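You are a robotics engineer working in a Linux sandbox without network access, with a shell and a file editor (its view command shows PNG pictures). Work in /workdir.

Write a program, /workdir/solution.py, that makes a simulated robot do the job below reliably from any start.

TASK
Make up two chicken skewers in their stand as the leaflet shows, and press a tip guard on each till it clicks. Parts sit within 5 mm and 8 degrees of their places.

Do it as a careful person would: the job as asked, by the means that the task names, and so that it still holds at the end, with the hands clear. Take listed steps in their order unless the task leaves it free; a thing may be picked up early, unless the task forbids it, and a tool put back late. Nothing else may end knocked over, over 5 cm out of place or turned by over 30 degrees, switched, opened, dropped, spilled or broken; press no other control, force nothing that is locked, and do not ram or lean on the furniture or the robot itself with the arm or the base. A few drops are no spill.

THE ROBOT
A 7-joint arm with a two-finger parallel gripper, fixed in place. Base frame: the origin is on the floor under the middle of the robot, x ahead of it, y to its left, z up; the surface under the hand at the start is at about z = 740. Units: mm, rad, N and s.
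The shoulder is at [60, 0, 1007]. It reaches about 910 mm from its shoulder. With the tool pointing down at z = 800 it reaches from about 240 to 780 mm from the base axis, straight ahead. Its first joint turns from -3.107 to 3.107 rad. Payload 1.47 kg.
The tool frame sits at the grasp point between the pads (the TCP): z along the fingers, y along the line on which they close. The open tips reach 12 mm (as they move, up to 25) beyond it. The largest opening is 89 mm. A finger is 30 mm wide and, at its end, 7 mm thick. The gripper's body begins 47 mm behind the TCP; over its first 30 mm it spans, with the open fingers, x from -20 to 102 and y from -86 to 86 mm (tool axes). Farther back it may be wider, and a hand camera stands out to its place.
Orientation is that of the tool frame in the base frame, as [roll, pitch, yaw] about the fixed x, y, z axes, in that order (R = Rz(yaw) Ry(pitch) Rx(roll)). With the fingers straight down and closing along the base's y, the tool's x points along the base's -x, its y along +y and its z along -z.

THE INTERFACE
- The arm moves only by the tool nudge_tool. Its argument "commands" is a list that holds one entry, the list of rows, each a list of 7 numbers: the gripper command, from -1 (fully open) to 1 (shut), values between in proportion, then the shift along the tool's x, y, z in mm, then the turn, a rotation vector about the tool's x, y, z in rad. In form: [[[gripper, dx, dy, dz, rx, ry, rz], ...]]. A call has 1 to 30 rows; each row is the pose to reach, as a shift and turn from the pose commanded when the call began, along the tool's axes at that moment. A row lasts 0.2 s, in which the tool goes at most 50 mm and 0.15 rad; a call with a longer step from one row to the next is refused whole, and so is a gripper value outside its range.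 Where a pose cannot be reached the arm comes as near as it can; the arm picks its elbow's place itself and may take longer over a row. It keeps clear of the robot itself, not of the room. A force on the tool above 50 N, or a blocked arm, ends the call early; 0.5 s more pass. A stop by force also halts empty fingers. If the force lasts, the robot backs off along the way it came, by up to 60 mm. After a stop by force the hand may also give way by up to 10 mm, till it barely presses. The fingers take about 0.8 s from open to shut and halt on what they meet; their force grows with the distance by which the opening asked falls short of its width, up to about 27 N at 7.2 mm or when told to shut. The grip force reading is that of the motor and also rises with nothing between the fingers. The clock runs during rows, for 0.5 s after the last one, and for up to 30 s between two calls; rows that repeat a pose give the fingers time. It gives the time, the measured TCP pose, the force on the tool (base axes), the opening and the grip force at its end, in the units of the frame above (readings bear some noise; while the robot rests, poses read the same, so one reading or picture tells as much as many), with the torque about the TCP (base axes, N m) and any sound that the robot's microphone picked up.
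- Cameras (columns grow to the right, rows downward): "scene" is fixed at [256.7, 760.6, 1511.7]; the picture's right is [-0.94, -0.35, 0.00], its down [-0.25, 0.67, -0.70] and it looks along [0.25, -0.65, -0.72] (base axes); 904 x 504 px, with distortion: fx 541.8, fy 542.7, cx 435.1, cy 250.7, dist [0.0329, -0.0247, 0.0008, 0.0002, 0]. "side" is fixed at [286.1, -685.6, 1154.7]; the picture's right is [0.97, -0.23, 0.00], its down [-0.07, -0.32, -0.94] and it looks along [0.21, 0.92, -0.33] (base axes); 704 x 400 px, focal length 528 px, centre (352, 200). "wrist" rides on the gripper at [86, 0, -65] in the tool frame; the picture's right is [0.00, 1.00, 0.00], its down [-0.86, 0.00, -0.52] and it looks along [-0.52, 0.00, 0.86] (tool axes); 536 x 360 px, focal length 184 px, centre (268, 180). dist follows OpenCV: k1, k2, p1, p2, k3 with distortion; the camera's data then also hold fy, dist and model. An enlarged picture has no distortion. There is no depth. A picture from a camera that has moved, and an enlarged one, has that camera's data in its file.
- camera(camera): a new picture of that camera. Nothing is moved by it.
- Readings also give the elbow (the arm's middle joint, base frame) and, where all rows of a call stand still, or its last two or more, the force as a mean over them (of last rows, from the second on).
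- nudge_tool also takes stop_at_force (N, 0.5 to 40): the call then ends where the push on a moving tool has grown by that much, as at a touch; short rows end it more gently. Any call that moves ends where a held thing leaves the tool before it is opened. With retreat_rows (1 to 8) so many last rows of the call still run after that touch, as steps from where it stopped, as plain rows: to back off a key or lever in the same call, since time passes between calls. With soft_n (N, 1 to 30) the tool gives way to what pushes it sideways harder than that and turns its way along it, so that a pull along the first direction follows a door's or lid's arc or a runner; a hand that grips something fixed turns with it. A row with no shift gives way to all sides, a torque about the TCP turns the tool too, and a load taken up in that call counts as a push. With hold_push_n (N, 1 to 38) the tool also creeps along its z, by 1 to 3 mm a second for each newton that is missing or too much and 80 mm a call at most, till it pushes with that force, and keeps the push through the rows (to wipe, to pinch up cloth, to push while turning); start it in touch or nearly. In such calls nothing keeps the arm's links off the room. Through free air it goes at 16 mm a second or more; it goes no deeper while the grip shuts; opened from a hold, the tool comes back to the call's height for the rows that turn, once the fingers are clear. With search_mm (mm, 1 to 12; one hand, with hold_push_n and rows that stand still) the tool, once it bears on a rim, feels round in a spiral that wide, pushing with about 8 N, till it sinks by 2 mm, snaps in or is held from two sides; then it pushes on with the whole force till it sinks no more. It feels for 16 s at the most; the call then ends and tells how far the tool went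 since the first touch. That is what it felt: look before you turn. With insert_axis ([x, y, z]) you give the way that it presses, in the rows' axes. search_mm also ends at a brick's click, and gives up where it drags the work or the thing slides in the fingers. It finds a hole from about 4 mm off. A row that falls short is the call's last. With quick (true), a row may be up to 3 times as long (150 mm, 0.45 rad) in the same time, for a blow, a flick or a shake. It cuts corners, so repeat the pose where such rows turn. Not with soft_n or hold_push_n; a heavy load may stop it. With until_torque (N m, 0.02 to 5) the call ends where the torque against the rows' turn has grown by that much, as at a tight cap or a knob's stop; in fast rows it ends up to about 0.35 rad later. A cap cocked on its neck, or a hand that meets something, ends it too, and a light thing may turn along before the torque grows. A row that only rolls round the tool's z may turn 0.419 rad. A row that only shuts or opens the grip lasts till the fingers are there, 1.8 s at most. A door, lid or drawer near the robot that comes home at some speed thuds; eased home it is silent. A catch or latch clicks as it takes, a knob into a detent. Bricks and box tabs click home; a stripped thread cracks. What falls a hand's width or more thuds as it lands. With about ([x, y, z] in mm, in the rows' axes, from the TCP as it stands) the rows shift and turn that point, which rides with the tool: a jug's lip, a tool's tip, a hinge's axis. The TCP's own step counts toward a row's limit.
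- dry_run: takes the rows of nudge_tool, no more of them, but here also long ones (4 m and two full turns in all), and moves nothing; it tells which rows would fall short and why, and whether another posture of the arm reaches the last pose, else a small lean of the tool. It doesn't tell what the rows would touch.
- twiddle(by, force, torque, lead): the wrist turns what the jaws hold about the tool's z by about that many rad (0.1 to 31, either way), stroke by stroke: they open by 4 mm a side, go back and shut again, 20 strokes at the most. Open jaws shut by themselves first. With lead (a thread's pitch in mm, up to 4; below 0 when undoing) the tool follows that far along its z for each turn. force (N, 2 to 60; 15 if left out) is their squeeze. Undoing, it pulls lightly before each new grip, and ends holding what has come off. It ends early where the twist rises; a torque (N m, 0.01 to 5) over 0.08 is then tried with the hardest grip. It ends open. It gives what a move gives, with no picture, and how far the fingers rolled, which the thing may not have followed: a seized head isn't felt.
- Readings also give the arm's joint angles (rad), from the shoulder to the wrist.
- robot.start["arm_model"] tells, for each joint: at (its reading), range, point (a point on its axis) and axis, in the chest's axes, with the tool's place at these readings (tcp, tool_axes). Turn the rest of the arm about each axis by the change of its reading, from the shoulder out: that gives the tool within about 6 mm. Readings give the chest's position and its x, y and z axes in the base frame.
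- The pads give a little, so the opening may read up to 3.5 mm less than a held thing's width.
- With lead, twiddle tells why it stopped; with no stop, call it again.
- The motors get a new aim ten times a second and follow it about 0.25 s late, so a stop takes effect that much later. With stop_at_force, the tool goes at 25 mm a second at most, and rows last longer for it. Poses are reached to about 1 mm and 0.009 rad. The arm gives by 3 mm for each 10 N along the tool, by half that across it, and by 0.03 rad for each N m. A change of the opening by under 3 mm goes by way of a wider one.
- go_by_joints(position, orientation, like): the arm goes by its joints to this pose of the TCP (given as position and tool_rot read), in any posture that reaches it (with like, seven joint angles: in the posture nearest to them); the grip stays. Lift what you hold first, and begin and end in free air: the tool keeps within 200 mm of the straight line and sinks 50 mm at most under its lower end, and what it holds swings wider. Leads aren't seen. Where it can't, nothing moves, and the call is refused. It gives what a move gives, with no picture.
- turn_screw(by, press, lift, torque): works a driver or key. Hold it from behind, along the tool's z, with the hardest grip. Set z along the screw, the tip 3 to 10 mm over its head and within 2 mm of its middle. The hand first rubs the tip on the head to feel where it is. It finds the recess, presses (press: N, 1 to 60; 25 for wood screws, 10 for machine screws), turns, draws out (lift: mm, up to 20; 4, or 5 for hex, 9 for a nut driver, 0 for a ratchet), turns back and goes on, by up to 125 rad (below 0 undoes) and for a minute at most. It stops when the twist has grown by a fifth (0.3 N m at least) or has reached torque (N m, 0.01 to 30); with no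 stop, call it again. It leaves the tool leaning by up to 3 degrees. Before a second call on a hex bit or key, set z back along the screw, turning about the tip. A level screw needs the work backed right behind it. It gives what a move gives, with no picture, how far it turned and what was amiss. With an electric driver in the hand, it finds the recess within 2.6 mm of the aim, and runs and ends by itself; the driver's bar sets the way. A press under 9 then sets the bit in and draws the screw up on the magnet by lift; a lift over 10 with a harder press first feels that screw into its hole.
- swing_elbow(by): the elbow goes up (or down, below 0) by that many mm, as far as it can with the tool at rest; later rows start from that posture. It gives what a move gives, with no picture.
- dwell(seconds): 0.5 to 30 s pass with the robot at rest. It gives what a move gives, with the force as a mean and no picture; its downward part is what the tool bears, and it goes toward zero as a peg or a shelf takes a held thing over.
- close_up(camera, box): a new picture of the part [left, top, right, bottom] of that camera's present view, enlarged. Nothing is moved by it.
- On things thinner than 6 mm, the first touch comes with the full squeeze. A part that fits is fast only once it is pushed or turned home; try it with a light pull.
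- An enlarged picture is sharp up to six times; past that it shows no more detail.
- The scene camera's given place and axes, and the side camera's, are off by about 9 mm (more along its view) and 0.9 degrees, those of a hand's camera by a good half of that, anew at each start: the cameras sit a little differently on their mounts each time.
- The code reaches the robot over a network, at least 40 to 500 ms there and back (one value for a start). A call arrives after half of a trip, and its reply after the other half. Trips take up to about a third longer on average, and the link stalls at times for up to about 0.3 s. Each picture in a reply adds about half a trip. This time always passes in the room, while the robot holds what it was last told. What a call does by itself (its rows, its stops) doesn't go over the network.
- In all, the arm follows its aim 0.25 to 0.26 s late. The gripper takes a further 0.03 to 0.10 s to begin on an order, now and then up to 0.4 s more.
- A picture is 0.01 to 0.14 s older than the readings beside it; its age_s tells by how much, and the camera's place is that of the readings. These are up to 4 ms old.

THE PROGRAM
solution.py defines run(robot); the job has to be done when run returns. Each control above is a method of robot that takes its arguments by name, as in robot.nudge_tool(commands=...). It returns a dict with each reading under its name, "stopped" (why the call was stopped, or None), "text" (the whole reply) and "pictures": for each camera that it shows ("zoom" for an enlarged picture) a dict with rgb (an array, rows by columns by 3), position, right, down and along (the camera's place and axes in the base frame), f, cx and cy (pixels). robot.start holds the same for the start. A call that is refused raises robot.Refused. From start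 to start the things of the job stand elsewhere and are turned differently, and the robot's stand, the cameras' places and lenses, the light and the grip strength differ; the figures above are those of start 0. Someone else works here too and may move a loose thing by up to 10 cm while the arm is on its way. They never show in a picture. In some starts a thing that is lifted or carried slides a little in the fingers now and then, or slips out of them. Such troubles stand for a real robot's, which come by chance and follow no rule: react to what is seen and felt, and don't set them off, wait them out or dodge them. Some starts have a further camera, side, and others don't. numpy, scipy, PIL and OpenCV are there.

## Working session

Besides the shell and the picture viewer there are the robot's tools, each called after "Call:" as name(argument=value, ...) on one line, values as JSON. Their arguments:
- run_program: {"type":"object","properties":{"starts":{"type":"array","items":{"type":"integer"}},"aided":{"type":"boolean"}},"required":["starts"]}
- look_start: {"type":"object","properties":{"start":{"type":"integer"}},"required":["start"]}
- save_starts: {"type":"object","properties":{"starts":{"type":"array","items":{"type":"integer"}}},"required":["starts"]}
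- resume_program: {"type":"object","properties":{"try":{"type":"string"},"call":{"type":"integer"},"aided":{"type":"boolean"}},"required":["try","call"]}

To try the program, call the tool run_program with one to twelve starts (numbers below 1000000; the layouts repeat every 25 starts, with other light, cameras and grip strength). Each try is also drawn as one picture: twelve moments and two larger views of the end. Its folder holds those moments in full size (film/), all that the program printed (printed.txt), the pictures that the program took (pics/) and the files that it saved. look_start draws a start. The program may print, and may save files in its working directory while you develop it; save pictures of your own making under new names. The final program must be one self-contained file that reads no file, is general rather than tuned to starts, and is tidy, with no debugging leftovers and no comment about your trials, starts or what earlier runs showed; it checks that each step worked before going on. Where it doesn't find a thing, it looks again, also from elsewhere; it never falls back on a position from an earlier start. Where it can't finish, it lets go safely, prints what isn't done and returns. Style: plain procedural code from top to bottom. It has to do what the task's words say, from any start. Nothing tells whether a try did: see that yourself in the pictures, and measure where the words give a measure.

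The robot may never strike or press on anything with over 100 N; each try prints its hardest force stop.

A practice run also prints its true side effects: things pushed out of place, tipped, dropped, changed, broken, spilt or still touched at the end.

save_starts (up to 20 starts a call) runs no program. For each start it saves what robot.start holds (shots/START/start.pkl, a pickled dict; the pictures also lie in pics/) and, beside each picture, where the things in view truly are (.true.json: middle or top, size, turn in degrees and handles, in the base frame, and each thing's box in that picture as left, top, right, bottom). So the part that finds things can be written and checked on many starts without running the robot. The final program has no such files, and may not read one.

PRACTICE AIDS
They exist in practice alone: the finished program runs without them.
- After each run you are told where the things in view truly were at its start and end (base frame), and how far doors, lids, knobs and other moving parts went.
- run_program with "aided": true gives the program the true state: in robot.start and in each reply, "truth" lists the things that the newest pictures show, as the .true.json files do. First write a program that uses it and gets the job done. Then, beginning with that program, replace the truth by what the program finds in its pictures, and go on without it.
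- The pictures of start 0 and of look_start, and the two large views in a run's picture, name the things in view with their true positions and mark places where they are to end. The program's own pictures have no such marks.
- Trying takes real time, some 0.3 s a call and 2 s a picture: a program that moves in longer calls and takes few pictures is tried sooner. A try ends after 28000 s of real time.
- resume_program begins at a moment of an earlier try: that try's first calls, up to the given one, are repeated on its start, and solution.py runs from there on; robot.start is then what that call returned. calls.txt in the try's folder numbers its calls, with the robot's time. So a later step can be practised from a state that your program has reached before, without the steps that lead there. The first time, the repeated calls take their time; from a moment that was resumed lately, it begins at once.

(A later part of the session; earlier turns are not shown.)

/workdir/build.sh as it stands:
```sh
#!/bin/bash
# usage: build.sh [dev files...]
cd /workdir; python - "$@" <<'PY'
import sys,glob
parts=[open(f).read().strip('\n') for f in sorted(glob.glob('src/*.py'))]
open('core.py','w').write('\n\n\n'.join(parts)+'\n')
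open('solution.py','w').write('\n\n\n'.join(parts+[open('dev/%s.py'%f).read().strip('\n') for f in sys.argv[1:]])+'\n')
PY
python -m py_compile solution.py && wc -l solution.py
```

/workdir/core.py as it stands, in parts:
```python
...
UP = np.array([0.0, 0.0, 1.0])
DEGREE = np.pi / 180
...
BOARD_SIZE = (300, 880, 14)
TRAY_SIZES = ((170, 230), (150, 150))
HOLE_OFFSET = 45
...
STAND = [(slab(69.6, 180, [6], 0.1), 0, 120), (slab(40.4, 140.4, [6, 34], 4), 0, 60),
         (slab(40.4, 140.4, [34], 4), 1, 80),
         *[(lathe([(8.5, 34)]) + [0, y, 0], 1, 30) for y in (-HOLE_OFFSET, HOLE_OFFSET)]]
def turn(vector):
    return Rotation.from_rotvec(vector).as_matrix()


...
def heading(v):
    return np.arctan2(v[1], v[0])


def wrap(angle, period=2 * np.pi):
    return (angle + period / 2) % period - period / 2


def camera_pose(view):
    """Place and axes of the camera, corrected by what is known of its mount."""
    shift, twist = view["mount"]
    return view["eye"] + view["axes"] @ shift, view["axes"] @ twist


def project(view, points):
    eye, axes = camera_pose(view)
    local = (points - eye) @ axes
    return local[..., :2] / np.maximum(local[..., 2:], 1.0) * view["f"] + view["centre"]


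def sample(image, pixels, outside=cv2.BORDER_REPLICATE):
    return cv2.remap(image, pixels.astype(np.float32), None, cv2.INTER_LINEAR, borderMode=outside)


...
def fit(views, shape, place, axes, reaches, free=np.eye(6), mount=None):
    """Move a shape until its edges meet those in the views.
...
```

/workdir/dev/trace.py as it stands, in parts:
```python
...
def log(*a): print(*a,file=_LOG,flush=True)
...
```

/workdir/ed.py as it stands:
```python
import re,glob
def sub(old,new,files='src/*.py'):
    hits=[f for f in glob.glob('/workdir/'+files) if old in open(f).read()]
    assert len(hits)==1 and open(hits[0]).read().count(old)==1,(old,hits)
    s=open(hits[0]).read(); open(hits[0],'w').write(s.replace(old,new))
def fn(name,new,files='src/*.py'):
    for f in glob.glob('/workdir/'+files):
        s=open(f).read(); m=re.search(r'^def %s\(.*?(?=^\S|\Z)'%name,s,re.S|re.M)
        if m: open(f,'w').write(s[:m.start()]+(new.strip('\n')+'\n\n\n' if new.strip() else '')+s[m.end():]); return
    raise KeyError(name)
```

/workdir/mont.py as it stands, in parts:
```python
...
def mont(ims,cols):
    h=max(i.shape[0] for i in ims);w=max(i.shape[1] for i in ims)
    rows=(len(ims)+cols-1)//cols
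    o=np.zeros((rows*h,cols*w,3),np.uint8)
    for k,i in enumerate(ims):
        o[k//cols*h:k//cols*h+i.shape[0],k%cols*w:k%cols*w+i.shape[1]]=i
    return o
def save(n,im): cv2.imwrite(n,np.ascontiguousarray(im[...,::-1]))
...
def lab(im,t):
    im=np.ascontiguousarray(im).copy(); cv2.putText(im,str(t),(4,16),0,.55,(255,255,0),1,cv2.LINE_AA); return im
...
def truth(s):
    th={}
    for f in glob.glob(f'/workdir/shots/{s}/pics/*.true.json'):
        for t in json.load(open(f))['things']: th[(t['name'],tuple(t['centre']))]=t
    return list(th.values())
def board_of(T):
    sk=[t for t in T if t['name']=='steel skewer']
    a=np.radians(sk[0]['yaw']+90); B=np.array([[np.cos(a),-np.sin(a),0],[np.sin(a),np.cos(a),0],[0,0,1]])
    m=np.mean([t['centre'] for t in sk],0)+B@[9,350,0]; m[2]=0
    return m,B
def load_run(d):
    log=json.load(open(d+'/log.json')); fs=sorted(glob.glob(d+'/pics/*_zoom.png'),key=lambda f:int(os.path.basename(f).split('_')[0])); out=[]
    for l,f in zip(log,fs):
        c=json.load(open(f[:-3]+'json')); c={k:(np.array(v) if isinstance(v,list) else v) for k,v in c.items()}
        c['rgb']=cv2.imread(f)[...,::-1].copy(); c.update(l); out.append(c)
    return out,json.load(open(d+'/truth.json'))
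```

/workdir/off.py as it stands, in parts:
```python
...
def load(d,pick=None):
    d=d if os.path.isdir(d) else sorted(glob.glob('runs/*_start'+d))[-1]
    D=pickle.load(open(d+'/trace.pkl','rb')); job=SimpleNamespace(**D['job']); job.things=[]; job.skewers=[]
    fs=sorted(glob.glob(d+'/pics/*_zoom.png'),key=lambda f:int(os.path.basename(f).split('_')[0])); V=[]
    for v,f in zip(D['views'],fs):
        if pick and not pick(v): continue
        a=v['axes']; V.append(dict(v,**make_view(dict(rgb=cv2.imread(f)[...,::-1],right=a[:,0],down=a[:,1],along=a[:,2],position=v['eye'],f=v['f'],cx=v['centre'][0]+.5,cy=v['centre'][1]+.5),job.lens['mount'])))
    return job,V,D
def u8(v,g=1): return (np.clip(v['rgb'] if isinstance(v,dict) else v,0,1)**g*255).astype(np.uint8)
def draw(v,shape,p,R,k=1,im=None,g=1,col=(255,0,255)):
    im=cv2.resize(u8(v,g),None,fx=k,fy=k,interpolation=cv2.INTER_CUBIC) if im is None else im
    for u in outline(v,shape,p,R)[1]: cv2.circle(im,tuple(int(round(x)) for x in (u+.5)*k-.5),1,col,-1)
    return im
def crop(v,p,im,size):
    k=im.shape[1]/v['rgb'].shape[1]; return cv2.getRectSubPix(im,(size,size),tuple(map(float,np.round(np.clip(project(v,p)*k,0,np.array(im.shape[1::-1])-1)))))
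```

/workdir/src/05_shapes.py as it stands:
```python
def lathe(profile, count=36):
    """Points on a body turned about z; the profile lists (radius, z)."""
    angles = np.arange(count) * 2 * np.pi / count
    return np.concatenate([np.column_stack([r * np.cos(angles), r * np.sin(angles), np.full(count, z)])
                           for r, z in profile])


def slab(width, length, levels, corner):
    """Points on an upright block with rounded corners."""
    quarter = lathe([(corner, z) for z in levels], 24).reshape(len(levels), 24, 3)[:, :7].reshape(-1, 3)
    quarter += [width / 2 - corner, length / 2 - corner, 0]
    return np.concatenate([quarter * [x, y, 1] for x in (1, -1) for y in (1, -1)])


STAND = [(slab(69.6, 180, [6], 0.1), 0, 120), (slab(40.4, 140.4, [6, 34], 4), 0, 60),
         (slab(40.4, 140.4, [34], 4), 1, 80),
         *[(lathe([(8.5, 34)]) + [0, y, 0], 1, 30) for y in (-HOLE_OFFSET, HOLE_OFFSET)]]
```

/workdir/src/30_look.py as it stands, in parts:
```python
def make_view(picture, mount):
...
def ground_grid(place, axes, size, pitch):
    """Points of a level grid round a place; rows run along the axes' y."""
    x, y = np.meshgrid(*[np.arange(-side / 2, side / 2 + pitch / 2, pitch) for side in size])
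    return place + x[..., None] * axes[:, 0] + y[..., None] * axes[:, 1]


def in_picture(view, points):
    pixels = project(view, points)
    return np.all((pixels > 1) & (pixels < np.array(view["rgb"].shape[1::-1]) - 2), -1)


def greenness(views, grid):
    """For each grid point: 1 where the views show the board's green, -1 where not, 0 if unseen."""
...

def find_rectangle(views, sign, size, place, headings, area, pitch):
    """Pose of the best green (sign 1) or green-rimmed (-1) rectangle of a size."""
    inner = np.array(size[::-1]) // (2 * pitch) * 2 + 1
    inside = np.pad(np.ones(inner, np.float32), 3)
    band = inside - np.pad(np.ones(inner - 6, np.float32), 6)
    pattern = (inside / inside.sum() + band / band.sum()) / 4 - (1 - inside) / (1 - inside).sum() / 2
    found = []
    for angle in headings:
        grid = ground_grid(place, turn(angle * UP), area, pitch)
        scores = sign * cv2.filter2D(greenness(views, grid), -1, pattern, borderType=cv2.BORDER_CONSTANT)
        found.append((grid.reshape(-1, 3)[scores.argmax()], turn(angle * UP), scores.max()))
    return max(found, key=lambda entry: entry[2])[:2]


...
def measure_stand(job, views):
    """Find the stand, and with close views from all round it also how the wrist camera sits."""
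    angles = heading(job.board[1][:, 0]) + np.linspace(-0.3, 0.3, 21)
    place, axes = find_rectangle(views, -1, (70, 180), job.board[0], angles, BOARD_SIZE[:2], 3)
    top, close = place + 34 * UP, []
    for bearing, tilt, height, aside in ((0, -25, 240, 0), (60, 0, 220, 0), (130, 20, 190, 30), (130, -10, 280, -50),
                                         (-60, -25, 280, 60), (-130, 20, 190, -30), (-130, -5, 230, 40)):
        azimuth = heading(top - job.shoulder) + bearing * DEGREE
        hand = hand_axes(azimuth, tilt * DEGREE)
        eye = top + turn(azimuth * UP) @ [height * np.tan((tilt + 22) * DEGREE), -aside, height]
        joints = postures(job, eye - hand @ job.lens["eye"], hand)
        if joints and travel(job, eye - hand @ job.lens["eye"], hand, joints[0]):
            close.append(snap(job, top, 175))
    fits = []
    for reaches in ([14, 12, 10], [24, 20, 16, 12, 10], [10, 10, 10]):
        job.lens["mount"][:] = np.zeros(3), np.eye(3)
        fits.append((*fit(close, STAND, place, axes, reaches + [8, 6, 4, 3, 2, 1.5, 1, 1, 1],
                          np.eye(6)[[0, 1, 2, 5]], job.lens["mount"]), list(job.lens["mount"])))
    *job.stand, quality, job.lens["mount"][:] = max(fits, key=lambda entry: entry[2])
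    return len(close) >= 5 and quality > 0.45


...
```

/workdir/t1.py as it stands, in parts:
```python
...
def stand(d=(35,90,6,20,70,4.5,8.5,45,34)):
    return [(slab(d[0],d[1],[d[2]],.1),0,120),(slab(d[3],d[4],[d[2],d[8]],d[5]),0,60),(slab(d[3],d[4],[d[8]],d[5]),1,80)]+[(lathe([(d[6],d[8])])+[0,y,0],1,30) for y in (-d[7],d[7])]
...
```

View /workdir/v/a.png

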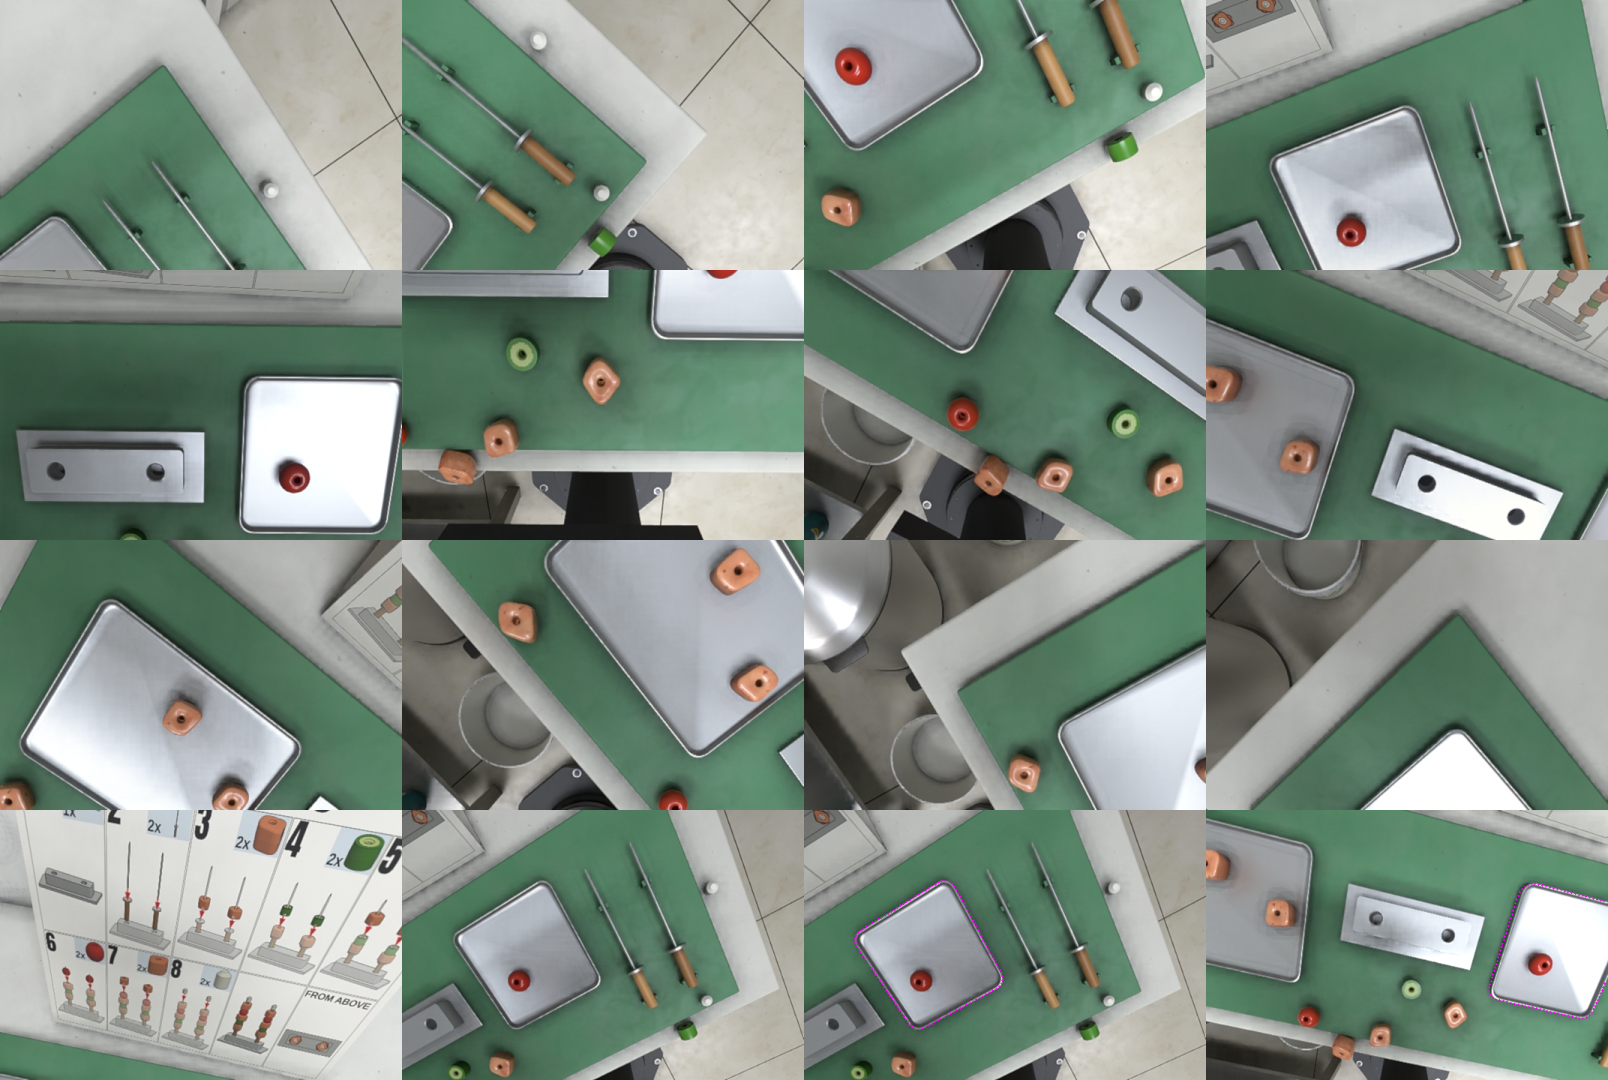

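```bash
cd /workdir && cat >> off.py <<'EOF'
from mont import load_run
KIND={'chicken cube':'chicken','green pepper ring':'pepper','cherry tomato':'tomato','tip guard':'guard','steel skewer':'skewer'}
def load9(s):
    V,T=load_run(f'runs/009_start{s}'); mount=[np.zeros(3),np.eye(3)]
    V=[dict(make_view(v,mount),tag=v['tag']) for v in V]; m,B=board_of(T); C=[v for v in V if v['tag']=='cal']
    p,R,q=fit(C,STAND,m+B@[20,0,754],B,[14,12,10,8,6,4,3,2,1,1,1],np.eye(6)[[0,1,2,5]],mount)
    job=SimpleNamespace(stand=(p,R),board=(p-R@[20,0,0],R),trays=[(p+R@[-20,250,0],R),(p+R@[10,-200,0],R)],things=[],skewers=[],shoulder=np.array([60,0,1007.]))
    return job,V,T
EOF
cat > t7.py <<'EOF'
from off import *
def ch(x): x=np.maximum(x,.01); return np.stack([np.log(x[...,0]/x[...,1]),np.log(x[...,2]/x[...,1]),x[...,1]],-1)
for s in (1,3,4,16,18,23):
    job,V,T=load9(s); S=[v for v in V if v['tag']=='survey']; o={}
    g=ground_grid(*job.board,(290,860),10); gr=greenness(S,g)>.9
    o['board']=np.concatenate([sample(v['rgb'],project(v,g))[gr&in_picture(v,g)] for v in S])
    g=ground_grid(job.board[0]+job.board[1]@[0,-475,-14],job.board[1],(290,10),10)
    o['table']=np.concatenate([sample(v['rgb'],project(v,g))[in_picture(v,g)] for v in S])
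    for t in T:
        if t['name'] in KIND:
            k=KIND[t['name']]; g=ground_grid(np.array(t['centre'])-(k=='skewer')*70*job.board[1][:,0],np.eye(3),(8,8) if k in('skewer','guard') else (18,18),2)
            o[k]=np.concatenate([o.get(k,np.zeros((0,3)))]+[sample(v['rgb'],project(v,g))[in_picture(v,g)] for v in S])
    print(s,' '.join('%s %s'%(k[:3],np.median(ch(x),0)) for k,x in o.items()))
    if s==4:
        for k,x in o.items(): print('   ',k,np.percentile(ch(x),[5,20,80,95],axis=0).T.ravel())
for s in (103,104,105,106,108,109,110,113,114,118,121):
    job,V,D=load(str(s)); m,B=board_of(truth(s%25)); m[2]=754; S=V[:3]
    g=ground_grid(m,B,(290,860),10); gr=greenness(S,g)>.9
    b=np.concatenate([sample(v['rgb'],project(v,g))[gr&in_picture(v,g)] for v in S])
    g=ground_grid(m+B@[0,-465,-14],B,(290,10),10); t=np.concatenate([sample(v['rgb'],project(v,g))[in_picture(v,g)] for v in S])
    print(s,np.median(ch(b),0),np.median(ch(t),0),end='|')
EOF
python t7.py
```

```text
1 boa [-0.41 -0.31  0.55] tab [-0.01 -0.06  0.93] ske [ 0.23 -0.38  0.58] chi [ 0.35 -0.31  0.55] pep [-0.25 -0.63  0.59] tom [ 1.06 -0.38  0.21] gua [-0.02 -0.06  0.85]
3 boa [-0.4  -0.23  0.66] tab [0. 0. 1.] ske [ 0.22 -0.32  0.59] chi [ 0.3  -0.23  0.67] pep [-0.23 -0.47  0.73] tom [ 1.03 -0.29  0.25] gua [-0.01 -0.01  0.94]
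4 boa [-0.39 -0.26  0.5 ] tab [ 0.01 -0.02  0.84] ske [ 0.26 -0.39  0.49] chi [ 0.36 -0.27  0.48] pep [-0.3  -0.61  0.44] tom [ 1.06 -0.29  0.16] gua [-0.01 -0.04  0.5 ]
    board [-0.46 -0.43 -0.35 -0.31 -0.3  -0.29 -0.23 -0.2   0.4   0.46  0.54  0.57]
    table [ 0.    0.    0.01  0.01 -0.03 -0.02 -0.02 -0.01  0.76  0.81  0.89  0.91]
    skewer [ 0.22  0.23  0.29  0.32 -0.48 -0.45 -0.3  -0.26  0.31  0.39  0.58  0.65]
    chicken [-0.    0.3   0.42  0.55 -0.49 -0.39 -0.19 -0.05  0.13  0.24  0.58  0.68]
    pepper [-0.77 -0.55 -0.09  0.   -1.35 -1.06 -0.36 -0.03  0.12  0.19  0.7   0.76]
    tomato [ 0.01  0.8   1.19  1.47 -0.53 -0.41 -0.1  -0.02  0.06  0.12  0.21  0.41]
    guard [-0.08 -0.04  0.    0.01 -0.14 -0.11 -0.02  0.    0.15  0.25  0.74  0.9 ]
16 boa [-0.41 -0.23  0.5 ] tab [-0.01  0.    0.83] ske [ 0.23 -0.34  0.52] chi [ 0.35 -0.24  0.48] pep [-0.31 -0.55  0.45] tom [ 1.03 -0.18  0.18] gua [-0.02  0.    0.77]
18 boa [-0.35 -0.34  0.47] tab [ 0.06 -0.08  0.8 ] ske [ 0.31 -0.43  0.48] chi [ 0.42 -0.33  0.47] pep [-0.2  -0.65  0.42] tom [ 1.18 -0.44  0.19] gua [ 0.05 -0.08  0.74]
23 boa [-0.33 -0.32  0.47] tab [ 0.05 -0.07  0.82] ske [ 0.3  -0.39  0.47] chi [ 0.42 -0.32  0.5 ] pep [-0.1  -0.47  0.59] tom [ 1.12 -0.38  0.17] gua [ 0.05 -0.08  0.67]
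103 [-0.36 -0.25  0.42] [ 0.02 -0.02  0.69]|104 [-0.39 -0.24  0.48] [-0.   -0.02  0.86]|105 [-0.39 -0.24  0.44] [-0.01 -0.01  0.71]|106 [-0.44 -0.26  0.46] [-0.05 -0.03  0.75]|108 [-0.39 -0.26  0.47] [-0.   -0.03  0.83]|109 [-0.39 -0.27  0.58] [-0.01 -0.04  0.95]|110 [-0.37 -0.3   0.42] [ 0.02 -0.06  0.67]|113 [-0.39 -0.27  0.42] [ 0.   -0.04  0.74]|114 [-0.32 -0.32  0.46] [ 0.06 -0.08  0.73]|118 [-0.31 -0.32  0.5 ] [ 0.07 -0.08  0.81]|121 [-0.35 -0.27  0.44] [ 0.03 -0.04  0.74]|
```

```bash
cd /workdir && python - <<'EOF'
from ed import *
sub('TRAY_SIZES =','BOARD_COLOUR = np.float32([0.335, 0.495, 0.39])\nTRAY_SIZES =')
sub('''    angles = heading(job.board[1][:, 0]) + np.linspace(-0.3, 0.3, 21)
    job.trays = []''','''    job.gains = colour_gains(views, ground_grid(*job.board, BOARD_SIZE[:2], 10))
    angles = heading(job.board[1][:, 0]) + np.linspace(-0.3, 0.3, 21)
    job.trays = []''')
sub('''def find_rectangle(''','''def colour_gains(views, grid):
    """Factors that undo the camera's colour cast and brightness, judged by the board."""
    colours = [sample(view["rgb"], project(view, grid))[greenness([view], grid) > 0.9] for view in views]
    return BOARD_COLOUR / np.median(np.concatenate(colours), 0)


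def find_rectangle(''')
EOF
cat > src/40_spot.py <<'EOF'
def colour_masks(job, rgb):
    """For each kind of part, the pixels that have its colour."""
    red, green, blue = cv2.split(np.log(cv2.GaussianBlur(rgb, (0, 0), 1) * job.gains + 0.005))
    red, blue = red - green, blue - green
    warm = (red > 0.15) & (red < 0.7)
    masks = dict(tomato=red >= 0.7, chicken=warm & (red + blue > -0.03), skewer=warm & (red + blue <= -0.03),
                 pepper=(red < 0.03) & (blue < -0.2) & (blue < red - 0.08),
                 guard=(np.abs(red) < 0.13) & (np.abs(blue) < 0.17) & (green > -1.5))
    return {kind: np.float32(mask) for kind, mask in masks.items()}


def roundness(grey):
    """How clearly a ring of a guard's size shows round each pixel of a 1 mm grid."""
    level = cv2.GaussianBlur(np.log(grey + 0.05), (0, 0), 0.8)
    down, right = np.gradient(level)
    edges = []
    for angle in np.arange(16) * np.pi / 8:
        along = np.float32([np.cos(angle), np.sin(angle)])
        slope = np.abs(right * along[0] + down * along[1]) - np.abs(down * along[0] - right * along[1]) / 2
        edges.append(np.max([cv2.warpAffine(slope, np.column_stack([np.eye(2), -radius * along]), grey.shape[::-1])
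                             for radius in (6.5, 7.5, 8.5, 9.5, 10.5)], 0))
    return cv2.GaussianBlur(np.sort(edges, 0)[1:7].mean(0), (0, 0), 1)


def hidden(job, eye, points):
    """Whether the stand or a skewer on it lies between the eye and the points."""
    local = (points - job.stand[0]) @ job.stand[1]
    rays = (eye - points) @ job.stand[1]
    rays /= rays[..., 2:]
    covered = np.all(np.abs(local + rays * (34 - local[..., 2:]))[..., :2] < [20, 70], -1)
    for skewer, height in product(job.skewers, range(40, 220, 15)):
        hole = (skewer.hole - job.stand[0]) @ job.stand[1]
        covered |= np.linalg.norm((local + rays * (height - local[..., 2:]) - hole)[..., :2], axis=-1) < 26
    return covered


def spot(job, view, target):
    """Kind, rough place and score of all that looks like a loose part round the target."""
    grid = ground_grid(np.append(target[:2], job.board[0][2] + 8), job.board[1], (440, 440), 1)
    rgb = sample(view["rgb"], project(view, grid))
    seen = cv2.erode(np.uint8(in_picture(view, grid)), np.ones((25, 25), np.uint8), borderValue=0)
    found = []
    for kind, mask in colour_masks(job, rgb).items():
        if kind == "guard":
            scores = roundness(rgb.mean(2)) * (cv2.GaussianBlur(mask, (0, 0), 2.5) > 0.7) / 0.006
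        else:
            scores = cv2.GaussianBlur(mask, (0, 0), 8) / 0.35
        scores *= seen
        while scores.max() > 1:
            row, column = np.unravel_index(scores.argmax(), scores.shape)
            found.append(SimpleNamespace(kind=kind, place=grid[row, column], score=scores[row, column]))
            cv2.circle(scores, (int(column), int(row)), 42 if kind == "skewer" else 22, 0, -1)
    return [thing for thing in found if on_worktop(job, thing.place) and not hidden(job, view["eye"], thing.place)]


def on_worktop(job, place):
    """Whether a place lies on or close by the board, and not on the leaflet behind it."""
    x, y, _ = (place - job.board[0]) @ job.board[1]
    return -200 < x < (190 if abs(y) < 290 else 280) and abs(y) < 520
EOF
./build.sh; cat > t8.py <<'EOF'
from off import *
from collections import defaultdict
TP=defaultdict(list);FP=defaultdict(list); ims=[]
def ev(s,job,S,T):
    job.gains=colour_gains(S,ground_grid(*job.board,BOARD_SIZE[:2],10)); T=[t for t in T if t['name'] in KIND]; best=np.zeros(len(T))
    for v in S:
        e,A=camera_pose(v); d=A@np.r_[(np.array([268,180])-v['centre'])/v['f'],1]; tg=e+d*(762-e[2])/d[2]
        for x in spot(job,v,tg):
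            for i,t in enumerate(T):
                k=KIND[t['name']]; c=np.array(t['centre'])-(k=='skewer')*68*job.board[1][:,0]
                if k==x.kind and np.linalg.norm((c-x.place)[:2])<(30 if k=='skewer' else 18): TP[k].append((x.score,np.linalg.norm((c-x.place)[:2]))); best[i]=max(best[i],x.score); break
            else:
                FP[x.kind].append(x.score); ims.append((x.score,lab(crop(v,x.place,cv2.resize(u8(v),None,fx=3,fy=3),130),'%s %.1f'%(x.kind[:2],x.score))))
    print(s,[(KIND[t['name']][:2],round(float(b),1)) for t,b in zip(T,best) if b<1.5 or 'guard' in t['name']])
for s in (1,3,4,16,18,23):
    job,V,T=load9(s); ev(s,job,[v for v in V if v['tag']=='survey'],T)
job,V,D=load('116'); ev(116,job,V[10:22],truth(16))
for k in TP: print(k,len(TP[k]),np.percentile(np.array(TP[k]),[0,10,50,100],axis=0).T.ravel(),'FP',len(FP[k]),np.sort(FP[k])[::-1][:8])
save('v/a.png',mont([i for _,i in sorted(ims,key=lambda x:-x[0])[:24]],8))
EOF
time python t8.py
```

```text
456 solution.py
1 [('sk', 1.5), ('gu', 36.2), ('gu', 31.1)]
3 [('gu', 5.4), ('gu', 36.4)]
4 [('sk', 1.4), ('gu', 33.9), ('gu', 13.7)]
16 [('sk', 1.4), ('gu', 28.6), ('gu', 7.9)]
18 [('sk', 1.3), ('gu', 17.9), ('gu', 14.4)]
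23 [('sk', 1.3), ('gu', 31.1), ('gu', 33.2)]
116 [('gu', 34.0), ('gu', 8.8)]
chicken 182 [ 1.    1.32  2.47  2.78  0.33  2.06  6.3  17.9 ] FP 60 [1.94 1.73 1.73 1.62 1.62 1.56 1.49 1.48]
tomato 53 [ 1.22  1.73  2.02  2.33  0.27  0.85  2.8  11.59] FP 0 []
pepper 47 [ 1.16  1.69  2.29  2.47  0.54  1.12  2.96 12.66] FP 1 [1.23]
guard 49 [ 1.11  2.94 17.89 36.39  1.27  1.73  4.15 16.93] FP 1991 [19.12 16.95 16.29 16.08 15.6  15.46 15.1  14.78]
skewer 41 [ 1.02  1.18  1.72  1.84  0.91  3.65  9.34 22.65] FP 19 [1.3  1.26 1.25 1.25 1.24 1.22 1.2  1.2 ]
real	0m11.267s
user	0m14.023s
sys	0m1.253s
```

View /workdir/v/a.png

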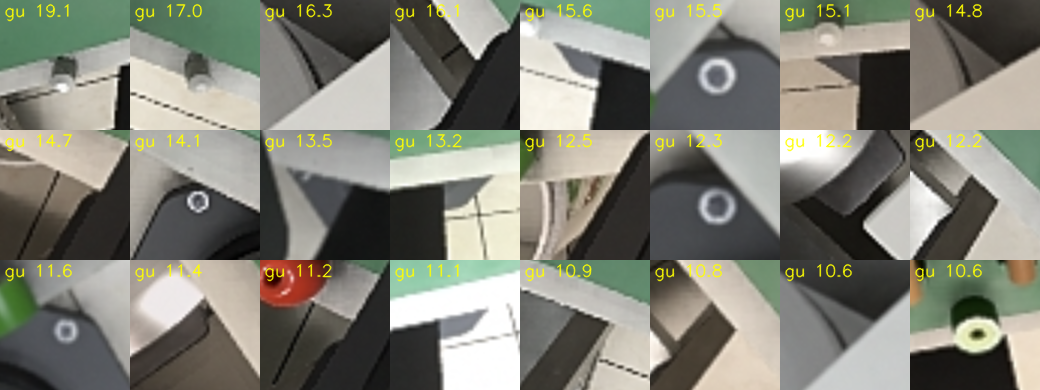

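```bash
cd /workdir && cat >> src/05_shapes.py <<'EOF'
CUBE_RADII = np.array([14.2, 14.0, 14.3, 15.1, 16.1, 16.5, 15.8, 14.7, 14.0, 13.7, 13.9, 14.5,
                       15.5, 16.7, 17.6, 17.4, 16.7, 16.0, 15.4, 15.1, 15.1, 15.2, 15.4, 15.1,
                       14.5, 13.8, 13.6, 13.8, 14.5, 15.6, 17.1, 18.6, 18.9, 17.9, 16.4, 15.1])
SHAPES = dict(
    chicken=pierced([(CUBE_RADII, 8), (0.97 * CUBE_RADII, 10.8), (0.86 * CUBE_RADII, 12)], [(3.5, 10.8)]),
    pepper=pierced([(13, 9)], [(9.5, 9), (3.2, 7.5)]),
    tomato=pierced([(14.5 * np.sqrt(1 - (z / 13.5) ** 2), z) for z in np.linspace(0.9, 12.5, 8)], [(3.35, 11.5)]),
    guard=[(lathe([(7.5, -9), (7.5, 4.8), (3.6, 9)]), 0, 40), (lathe([(7.5, 4.8)]), 1, 20), (lathe([(3.6, 9)]), 1, 8)],
    skewer=[(lathe([(5.8, -96), (6.8, -95), (6.8, -41)], 24), 0, 60), (lathe([(13, -41), (13, -38)], 24), 0, 60),
            (lathe([(1.9, -38), (1.9, 88), (0.6, 96)], 12), 0, 80)])
WIDTH = dict(chicken=29.1, pepper=25.9, tomato=28.7, guard=15.1, skewer=3.9)
HEIGHT = dict(chicken=24, pepper=18, tomato=25, guard=18, skewer=192)
EOF
python - <<'EOF'
from ed import *
sub('STAND = [','''def pierced(upper_profile, rings):
    """A piece that is alike at both ends, with rings (radius, z) showing round its hole."""
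    body = lathe(upper_profile + [(r, -z) for r, z in upper_profile])
    return [(body, 0, 48)] + [(lathe([(r, end * z)], 18), end, 16) for r, z in rings for end in (1, -1)]


# A shape lists convex parts: their points, the end they are seen from (0: from anywhere), their edge samples.
STAND = [''')
fn('roundness','''
def roundness(grey):
    """How much of a ring of a guard's size shows round each pixel of a 1 mm grid."""
    down, right = np.gradient(cv2.GaussianBlur(np.log(grey + 0.05), (0, 0), 0.8))
    strength = np.hypot(down, right) + 1e-6
    clear = strength ** 2 / (strength ** 2 + 0.006 ** 2) * (strength / cv2.dilate(strength, np.ones((3, 3))))
    total = 0
    for angle in np.arange(24) * np.pi / 12:
        along = np.float32([np.cos(angle), np.sin(angle)])
        match = clear * ((right * along[0] + down * along[1]) / strength) ** 12
        total += np.max([cv2.warpAffine(match, np.column_stack([np.eye(2), -radius * along]), grey.shape[::-1])
                         for radius in (7, 8, 9)], 0)
    return total / 24
''')
sub('> 0.7) / 0.006','> 0.7) / 0.42')
EOF
./build.sh; time python t8.py
```

```text
476 solution.py
1 [('sk', 1.5), ('gu', 2.1), ('gu', 2.0)]
3 [('gu', 1.3), ('gu', 2.1)]
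4 [('sk', 1.4), ('gu', 2.0), ('gu', 1.3)]
16 [('sk', 1.4), ('gu', 2.1), ('gu', 1.5)]
18 [('sk', 1.3), ('gu', 1.8), ('gu', 1.9)]
23 [('sk', 1.3), ('gu', 2.1), ('gu', 2.1)]
116 [('gu', 2.1), ('gu', 1.6)]
chicken 182 [ 1.    1.32  2.47  2.78  0.33  2.06  6.3  17.9 ] FP 60 [1.94 1.73 1.73 1.62 1.62 1.56 1.49 1.48]
tomato 53 [ 1.22  1.73  2.02  2.33  0.27  0.85  2.8  11.59] FP 0 []
pepper 47 [ 1.16  1.69  2.29  2.47  0.54  1.12  2.96 12.66] FP 1 [1.23]
guard 44 [ 1.03  1.2   1.96  2.12  0.62  1.85  3.86 15.27] FP 77 [1.23 1.21 1.21 1.19 1.17 1.16 1.16 1.14]
skewer 41 [ 1.02  1.18  1.72  1.84  0.91  3.65  9.34 22.65] FP 19 [1.3  1.26 1.25 1.25 1.24 1.22 1.2  1.2 ]
real	0m26.008s
user	0m27.312s
sys	0m1.029s
```

View /workdir/v/a.png

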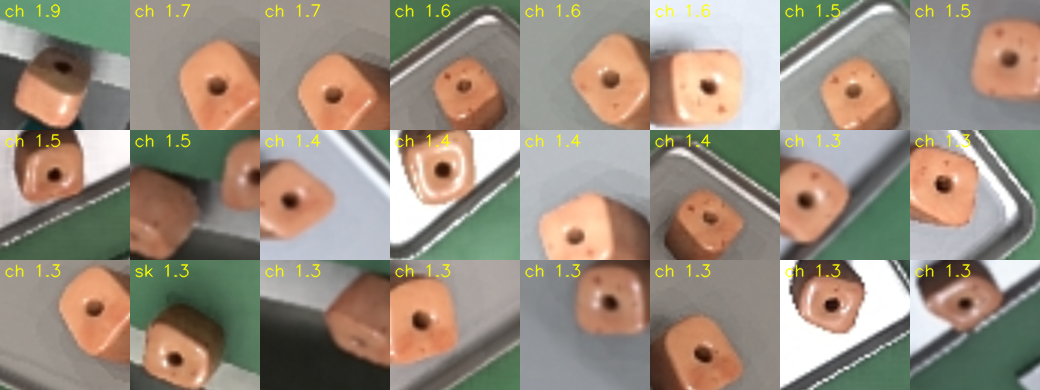

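```bash
cd /workdir && python - <<'EOF'
from ed import *
fn('colour_masks','')
fn('spot','''
def likeness(job, view, grid):
    """For each kind of part, how much each point of a 1 mm grid looks like its middle (1: typical)."""
    rgb = sample(view["rgb"], project(view, grid))
    red, green, blue = cv2.split(np.log(cv2.GaussianBlur(rgb, (0, 0), 1) * job.gains + 0.005))
    red, blue = red - green, blue - green
    warm = (red > 0.15) & (red < 0.7)
    colours = dict(tomato=(red >= 0.7, 0.7), chicken=(warm & (red + blue > -0.02), 0.85),
                   skewer=(warm & (red + blue < 0.01), 0.6),
                   pepper=((red < 0.03) & (blue < -0.2) & (blue < red - 0.08), 0.75))
    scores = {kind: cv2.GaussianBlur(np.float32(mask), (0, 0), 8) / usual for kind, (mask, usual) in colours.items()}
    pale = np.float32((np.abs(red) < 0.15) & (np.abs(blue) < 0.19) & (green > -1.8))
    return dict(scores, guard=roundness(rgb.mean(2)) * (cv2.GaussianBlur(pale, (0, 0), 2.5) > 0.7) / 0.88)


def well_seen(job, view, target, places):
    """Whether places lie near a view's target, well inside the picture, steeply under it and in the open."""
    rays = view["eye"] - places
    inside = np.all([in_picture(view, places + [x, y, 0]) for x in (-12, 12) for y in (-12, 12)], 0)
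    return (inside & (np.linalg.norm((places - target)[..., :2], axis=-1) < 170)
            & (np.linalg.norm(rays[..., :2], axis=-1) < 0.8 * rays[..., 2]) & ~hidden(job, view["eye"], places))


def spot(job, view, target):
    """Kind, rough place and score of all that looks like a loose part round the target."""
    grid = ground_grid(np.append(target[:2], job.board[0][2] + 8), job.board[1], (380, 380), 1)
    found, kept = [], []
    for kind, scores in likeness(job, view, grid).items():
        peaks = (scores > 0.5) & (scores == cv2.dilate(scores, np.ones((19, 19))))
        found += [SimpleNamespace(kind=kind, place=place, score=score, pose=None)
                  for place, score in zip(grid[peaks], scores[peaks])]
    for thing in sorted(found, key=lambda thing: 0.5 * (thing.kind == "guard") - thing.score):
        if all(np.linalg.norm(thing.place - other.place) > (42 if thing.kind == other.kind == "skewer" else 19)
               for other in kept):
            kept.append(thing)
    return [thing for thing in kept if on_worktop(job, thing.place) and well_seen(job, view, target, thing.place)]
''')
open('src/45_pose.py','w').write('''
def vote_middle(job, views, kind, near):
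    """The point round near that looks most like the middle of such a part in all the views."""
    grid = ground_grid(near, np.eye(3), (100, 100), 1)
    points = np.concatenate([ground_grid(near + z * UP, np.eye(3), (36, 36), 1) for z in range(-16, 30, 2)])
    votes = 0
    for view in views:
        rays = camera_pose(view)[0] - points
        level = points + rays * (near[2] - points[..., 2:]) / rays[..., 2:]
        votes += sample(likeness(job, view, grid)[kind], (level - grid[0, 0])[..., :2])
    return points.reshape(-1, 3)[votes.argmax()]


def trial_axes(kind):
    """Orientations from which to start fitting a part."""
    rings = dict(skewer=[(90, 60), (80, 60)], guard=[(0, 1), (40, 6), (90, 10), (140, 6), (180, 1)],
                 tomato=[(0, 1), (20, 6), (42, 11), (65, 15), (88, 16)]).get(kind, [(0, 1), (35, 7), (65, 9), (90, 11)])
    spins = (0, 30, 60) if kind == "chicken" else (0,)
    return [Rotation.from_euler("ZYZ", [360 * step / count, lean, spin], degrees=True).as_matrix()
            for lean, count in rings for step in range(count) for spin in spins]


def find_pose(job, views, kind, near):
    """Place, axes and quality of the best fit of a part that lies about at near."""
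    def best(starts, reaches, count):
        fits = [fit(views, SHAPES[kind], place, axes, reaches) for place, axes, *_ in starts]
        return sorted(fits, key=lambda entry: -entry[2])[:count]

    middle = vote_middle(job, views, kind, near)
    beyond = 68 if kind == "skewer" else 0
    fits = best([(middle + beyond * axes[:, 2], axes) for axes in trial_axes(kind)], [5 if beyond else 3, 3, 2], 6)
    fits = best(fits, [8, 5, 3, 2, 1.5, 1] if beyond else [2, 2, 1.5, 1], 2)
    if kind == "chicken":
        alike = [turn([flip * np.pi, 0, 0]) @ turn(quarter * np.pi / 2 * UP) for flip in (0, 1) for quarter in range(4)]
        fits = best([(place, axes @ other) for place, axes, _ in fits for other in alike], [3, 2, 1.5, 1, 1], 1)
    return fits[0]
''')
EOF
./build.sh; python t8.py | tail -5; cat > t9.py <<'EOF'
from off import *
from collections import defaultdict
rng=np.random.default_rng(0); E=defaultdict(list); ims=[]
for s in (1,3,4,16,18,23):
    job,V,T=load9(s); job.gains=colour_gains([v for v in V if v['tag']=='survey'],ground_grid(*job.board,BOARD_SIZE[:2],10))
    m,B=board_of(T); off=job.stand[0]-(m+B@[20,0,754])
    for i,t in enumerate(T):
        if t['name'] not in KIND: continue
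        k=KIND[t['name']]; vs=[v for v in V if v['tag']==(99 if k=='skewer' else i)]; c=np.array(t['centre'])
        near=c-(k=='skewer')*68*B[:,0]+rng.normal(0,4,3); near[2]=762; t0=time.time()
        p,R,q=find_pose(job,vs,k,near); tilt=np.degrees(np.arccos(abs(R[2,2]))); 
        yaw=wrap(heading(R[:,0])/DEGREE-t['yaw'],360) if k=='chicken' and t['tilt']==0 else 0
        e=np.r_[p-c-off,tilt-t['tilt'],yaw,q,time.time()-t0]; E[k].append(e)
        if abs(e[3])>5 or abs(yaw)>5 or np.abs(e[:3]).max()>2.5 or t['tilt'] not in(0,) and k!='skewer' or q<.45:
            print(s,i,k,len(vs),t['tilt'],e); ims+=[lab(crop(v,p,draw(v,SHAPES[k],p,R,2),260),'%d %d'%(s,i)) for v in vs[:2]]
for k,e in E.items(): print(k,np.mean(e,0),np.std(e,0),np.min(e,0)[5])
save('v/a.png',mont(ims[:24],6))
EOF
python t9.py
```

```text
520 solution.py
chicken 94 [ 0.62  0.96  1.02  1.12  0.33  1.78  4.75 10.4 ] FP 0 []
tomato 30 [0.78 0.88 1.01 1.11 0.27 0.68 2.66 7.48] FP 0 []
pepper 24 [0.54 0.9  1.06 1.13 1.06 1.17 2.68 4.4 ] FP 0 []
guard 28 [0.51 0.59 0.95 1.01 0.62 1.35 3.71 7.43] FP 17 [0.59 0.58 0.54 0.53 0.53 0.52 0.52 0.52]
skewer 38 [ 0.9   0.94  1.03  1.09  0.45  3.71  8.51 16.67] FP 8 [0.76 0.72 0.72 0.66 0.63 0.57 0.53 0.52]
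1 0 skewer 3 90 [-96.02 -97.13   1.59  -0.14   0.     0.39   0.72]
1 1 chicken 3 0 [ 0.68  0.59  0.3  83.83 10.43  0.42  0.46]
1 3 chicken 3 0 [ 0.56 -1.44  2.45 65.87 -7.33  0.42  0.43]
1 5 chicken 3 0 [-1.41 -0.97  3.47 78.91 -4.36  0.42  0.45]
1 6 skewer 3 90 [-99.75 -99.6    0.51  -0.11   0.     0.34   0.69]
1 7 chicken 3 90 [-0.64  0.49  0.22 -2.04  0.    0.5   0.45]
1 9 chicken 3 0 [-0.52 -1.3   2.81 80.51 41.38  0.45  0.46]
1 11 chicken 3 0 [ -0.72  -0.87   2.22  78.2  150.88   0.4    0.46]
3 1 chicken 3 0 [ 0.46  1.67  4.2  75.06  4.72  0.37  0.48]
3 5 chicken 2 90 [-0.25 -0.05  0.32 -2.31  0.    0.7   0.32]
3 6 skewer 3 90 [-98.3  -98.88   0.65  -0.41   0.     0.32   0.74]
3 11 chicken 3 0 [  0.41  -1.18   3.93  74.26 -97.19   0.41   0.46]
3 12 guard 3 0 [ 0.16  0.21  9.94 11.    0.    0.37  0.16]
4 1 chicken 3 0 [   0.21    1.25    5.99   88.66 -171.72    0.34    0.44]
4 8 pepper 3 90 [ 0.45 -0.81  1.84 -0.14  0.    0.5   0.18]
4 11 chicken 3 0 [ -1.1   -0.85   3.03  81.17 -61.95   0.41   0.44]
16 1 chicken 3 0 [-1.43 -1.83  5.23 58.9   0.04  0.39  0.42]
16 3 chicken 3 35 [ 0.03 -0.35  0.64  2.48  0.    0.62  0.44]
16 6 skewer 3 90 [-8.12 -0.13  0.47 -0.19  0.    0.39  0.66]
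16 8 pepper 2 90 [-0.1  -0.02  1.02 -0.41  0.    0.56  0.13]
18 0 skewer 3 90 [-96.02  96.06   0.58  -0.05   0.     0.42   0.66]
18 6 skewer 3 90 [-99.25 100.32  -0.29  -0.26   0.     0.38   0.69]
18 8 pepper 3 38 [ 0.86  0.38  0.63 -0.21  0.    0.8   0.21]
23 3 chicken 3 0 [  0.39  -0.26   3.31  81.11 -23.43   0.41   0.46]
23 6 skewer 3 90 [-147.84    0.49    1.33   -0.81    0.      0.32    0.69]
23 7 chicken 3 0 [ 1.54 -0.86  4.23 67.86  4.2   0.37  0.46]
23 9 chicken 3 0 [-1.43 -0.07  2.9  73.44  3.33  0.44  0.48]
23 11 chicken 3 0 [ 0.61 -1.31  3.5  58.11 -1.67  0.4   0.48]
skewer [-53.78  -8.17   0.45  -0.27   0.     0.43   0.69] [54.1  63.    0.54  0.2   0.    0.09  0.03] 0.32436119849549716
chicken [-0.08 -0.19  1.59 30.16 -4.17  0.54  0.45] [ 0.62  0.72  1.68 35.98 43.28  0.13  0.03] 0.34200839773425734
pepper [0.1  0.06 0.19 0.86 0.   0.65 0.19] [0.45 0.49 0.71 0.75 0.   0.1  0.02] 0.5014724994824713
tomato [0.17 0.21 1.21 1.46 0.   0.68 0.27] [0.44 0.17 0.53 0.84 0.   0.07 0.01] 0.5312178554067639
guard [0.06 0.08 1.54 1.34 0.   0.62 0.15] [0.35 0.38 2.58 2.93 0.   0.11 0.02] 0.3683047130501471
```

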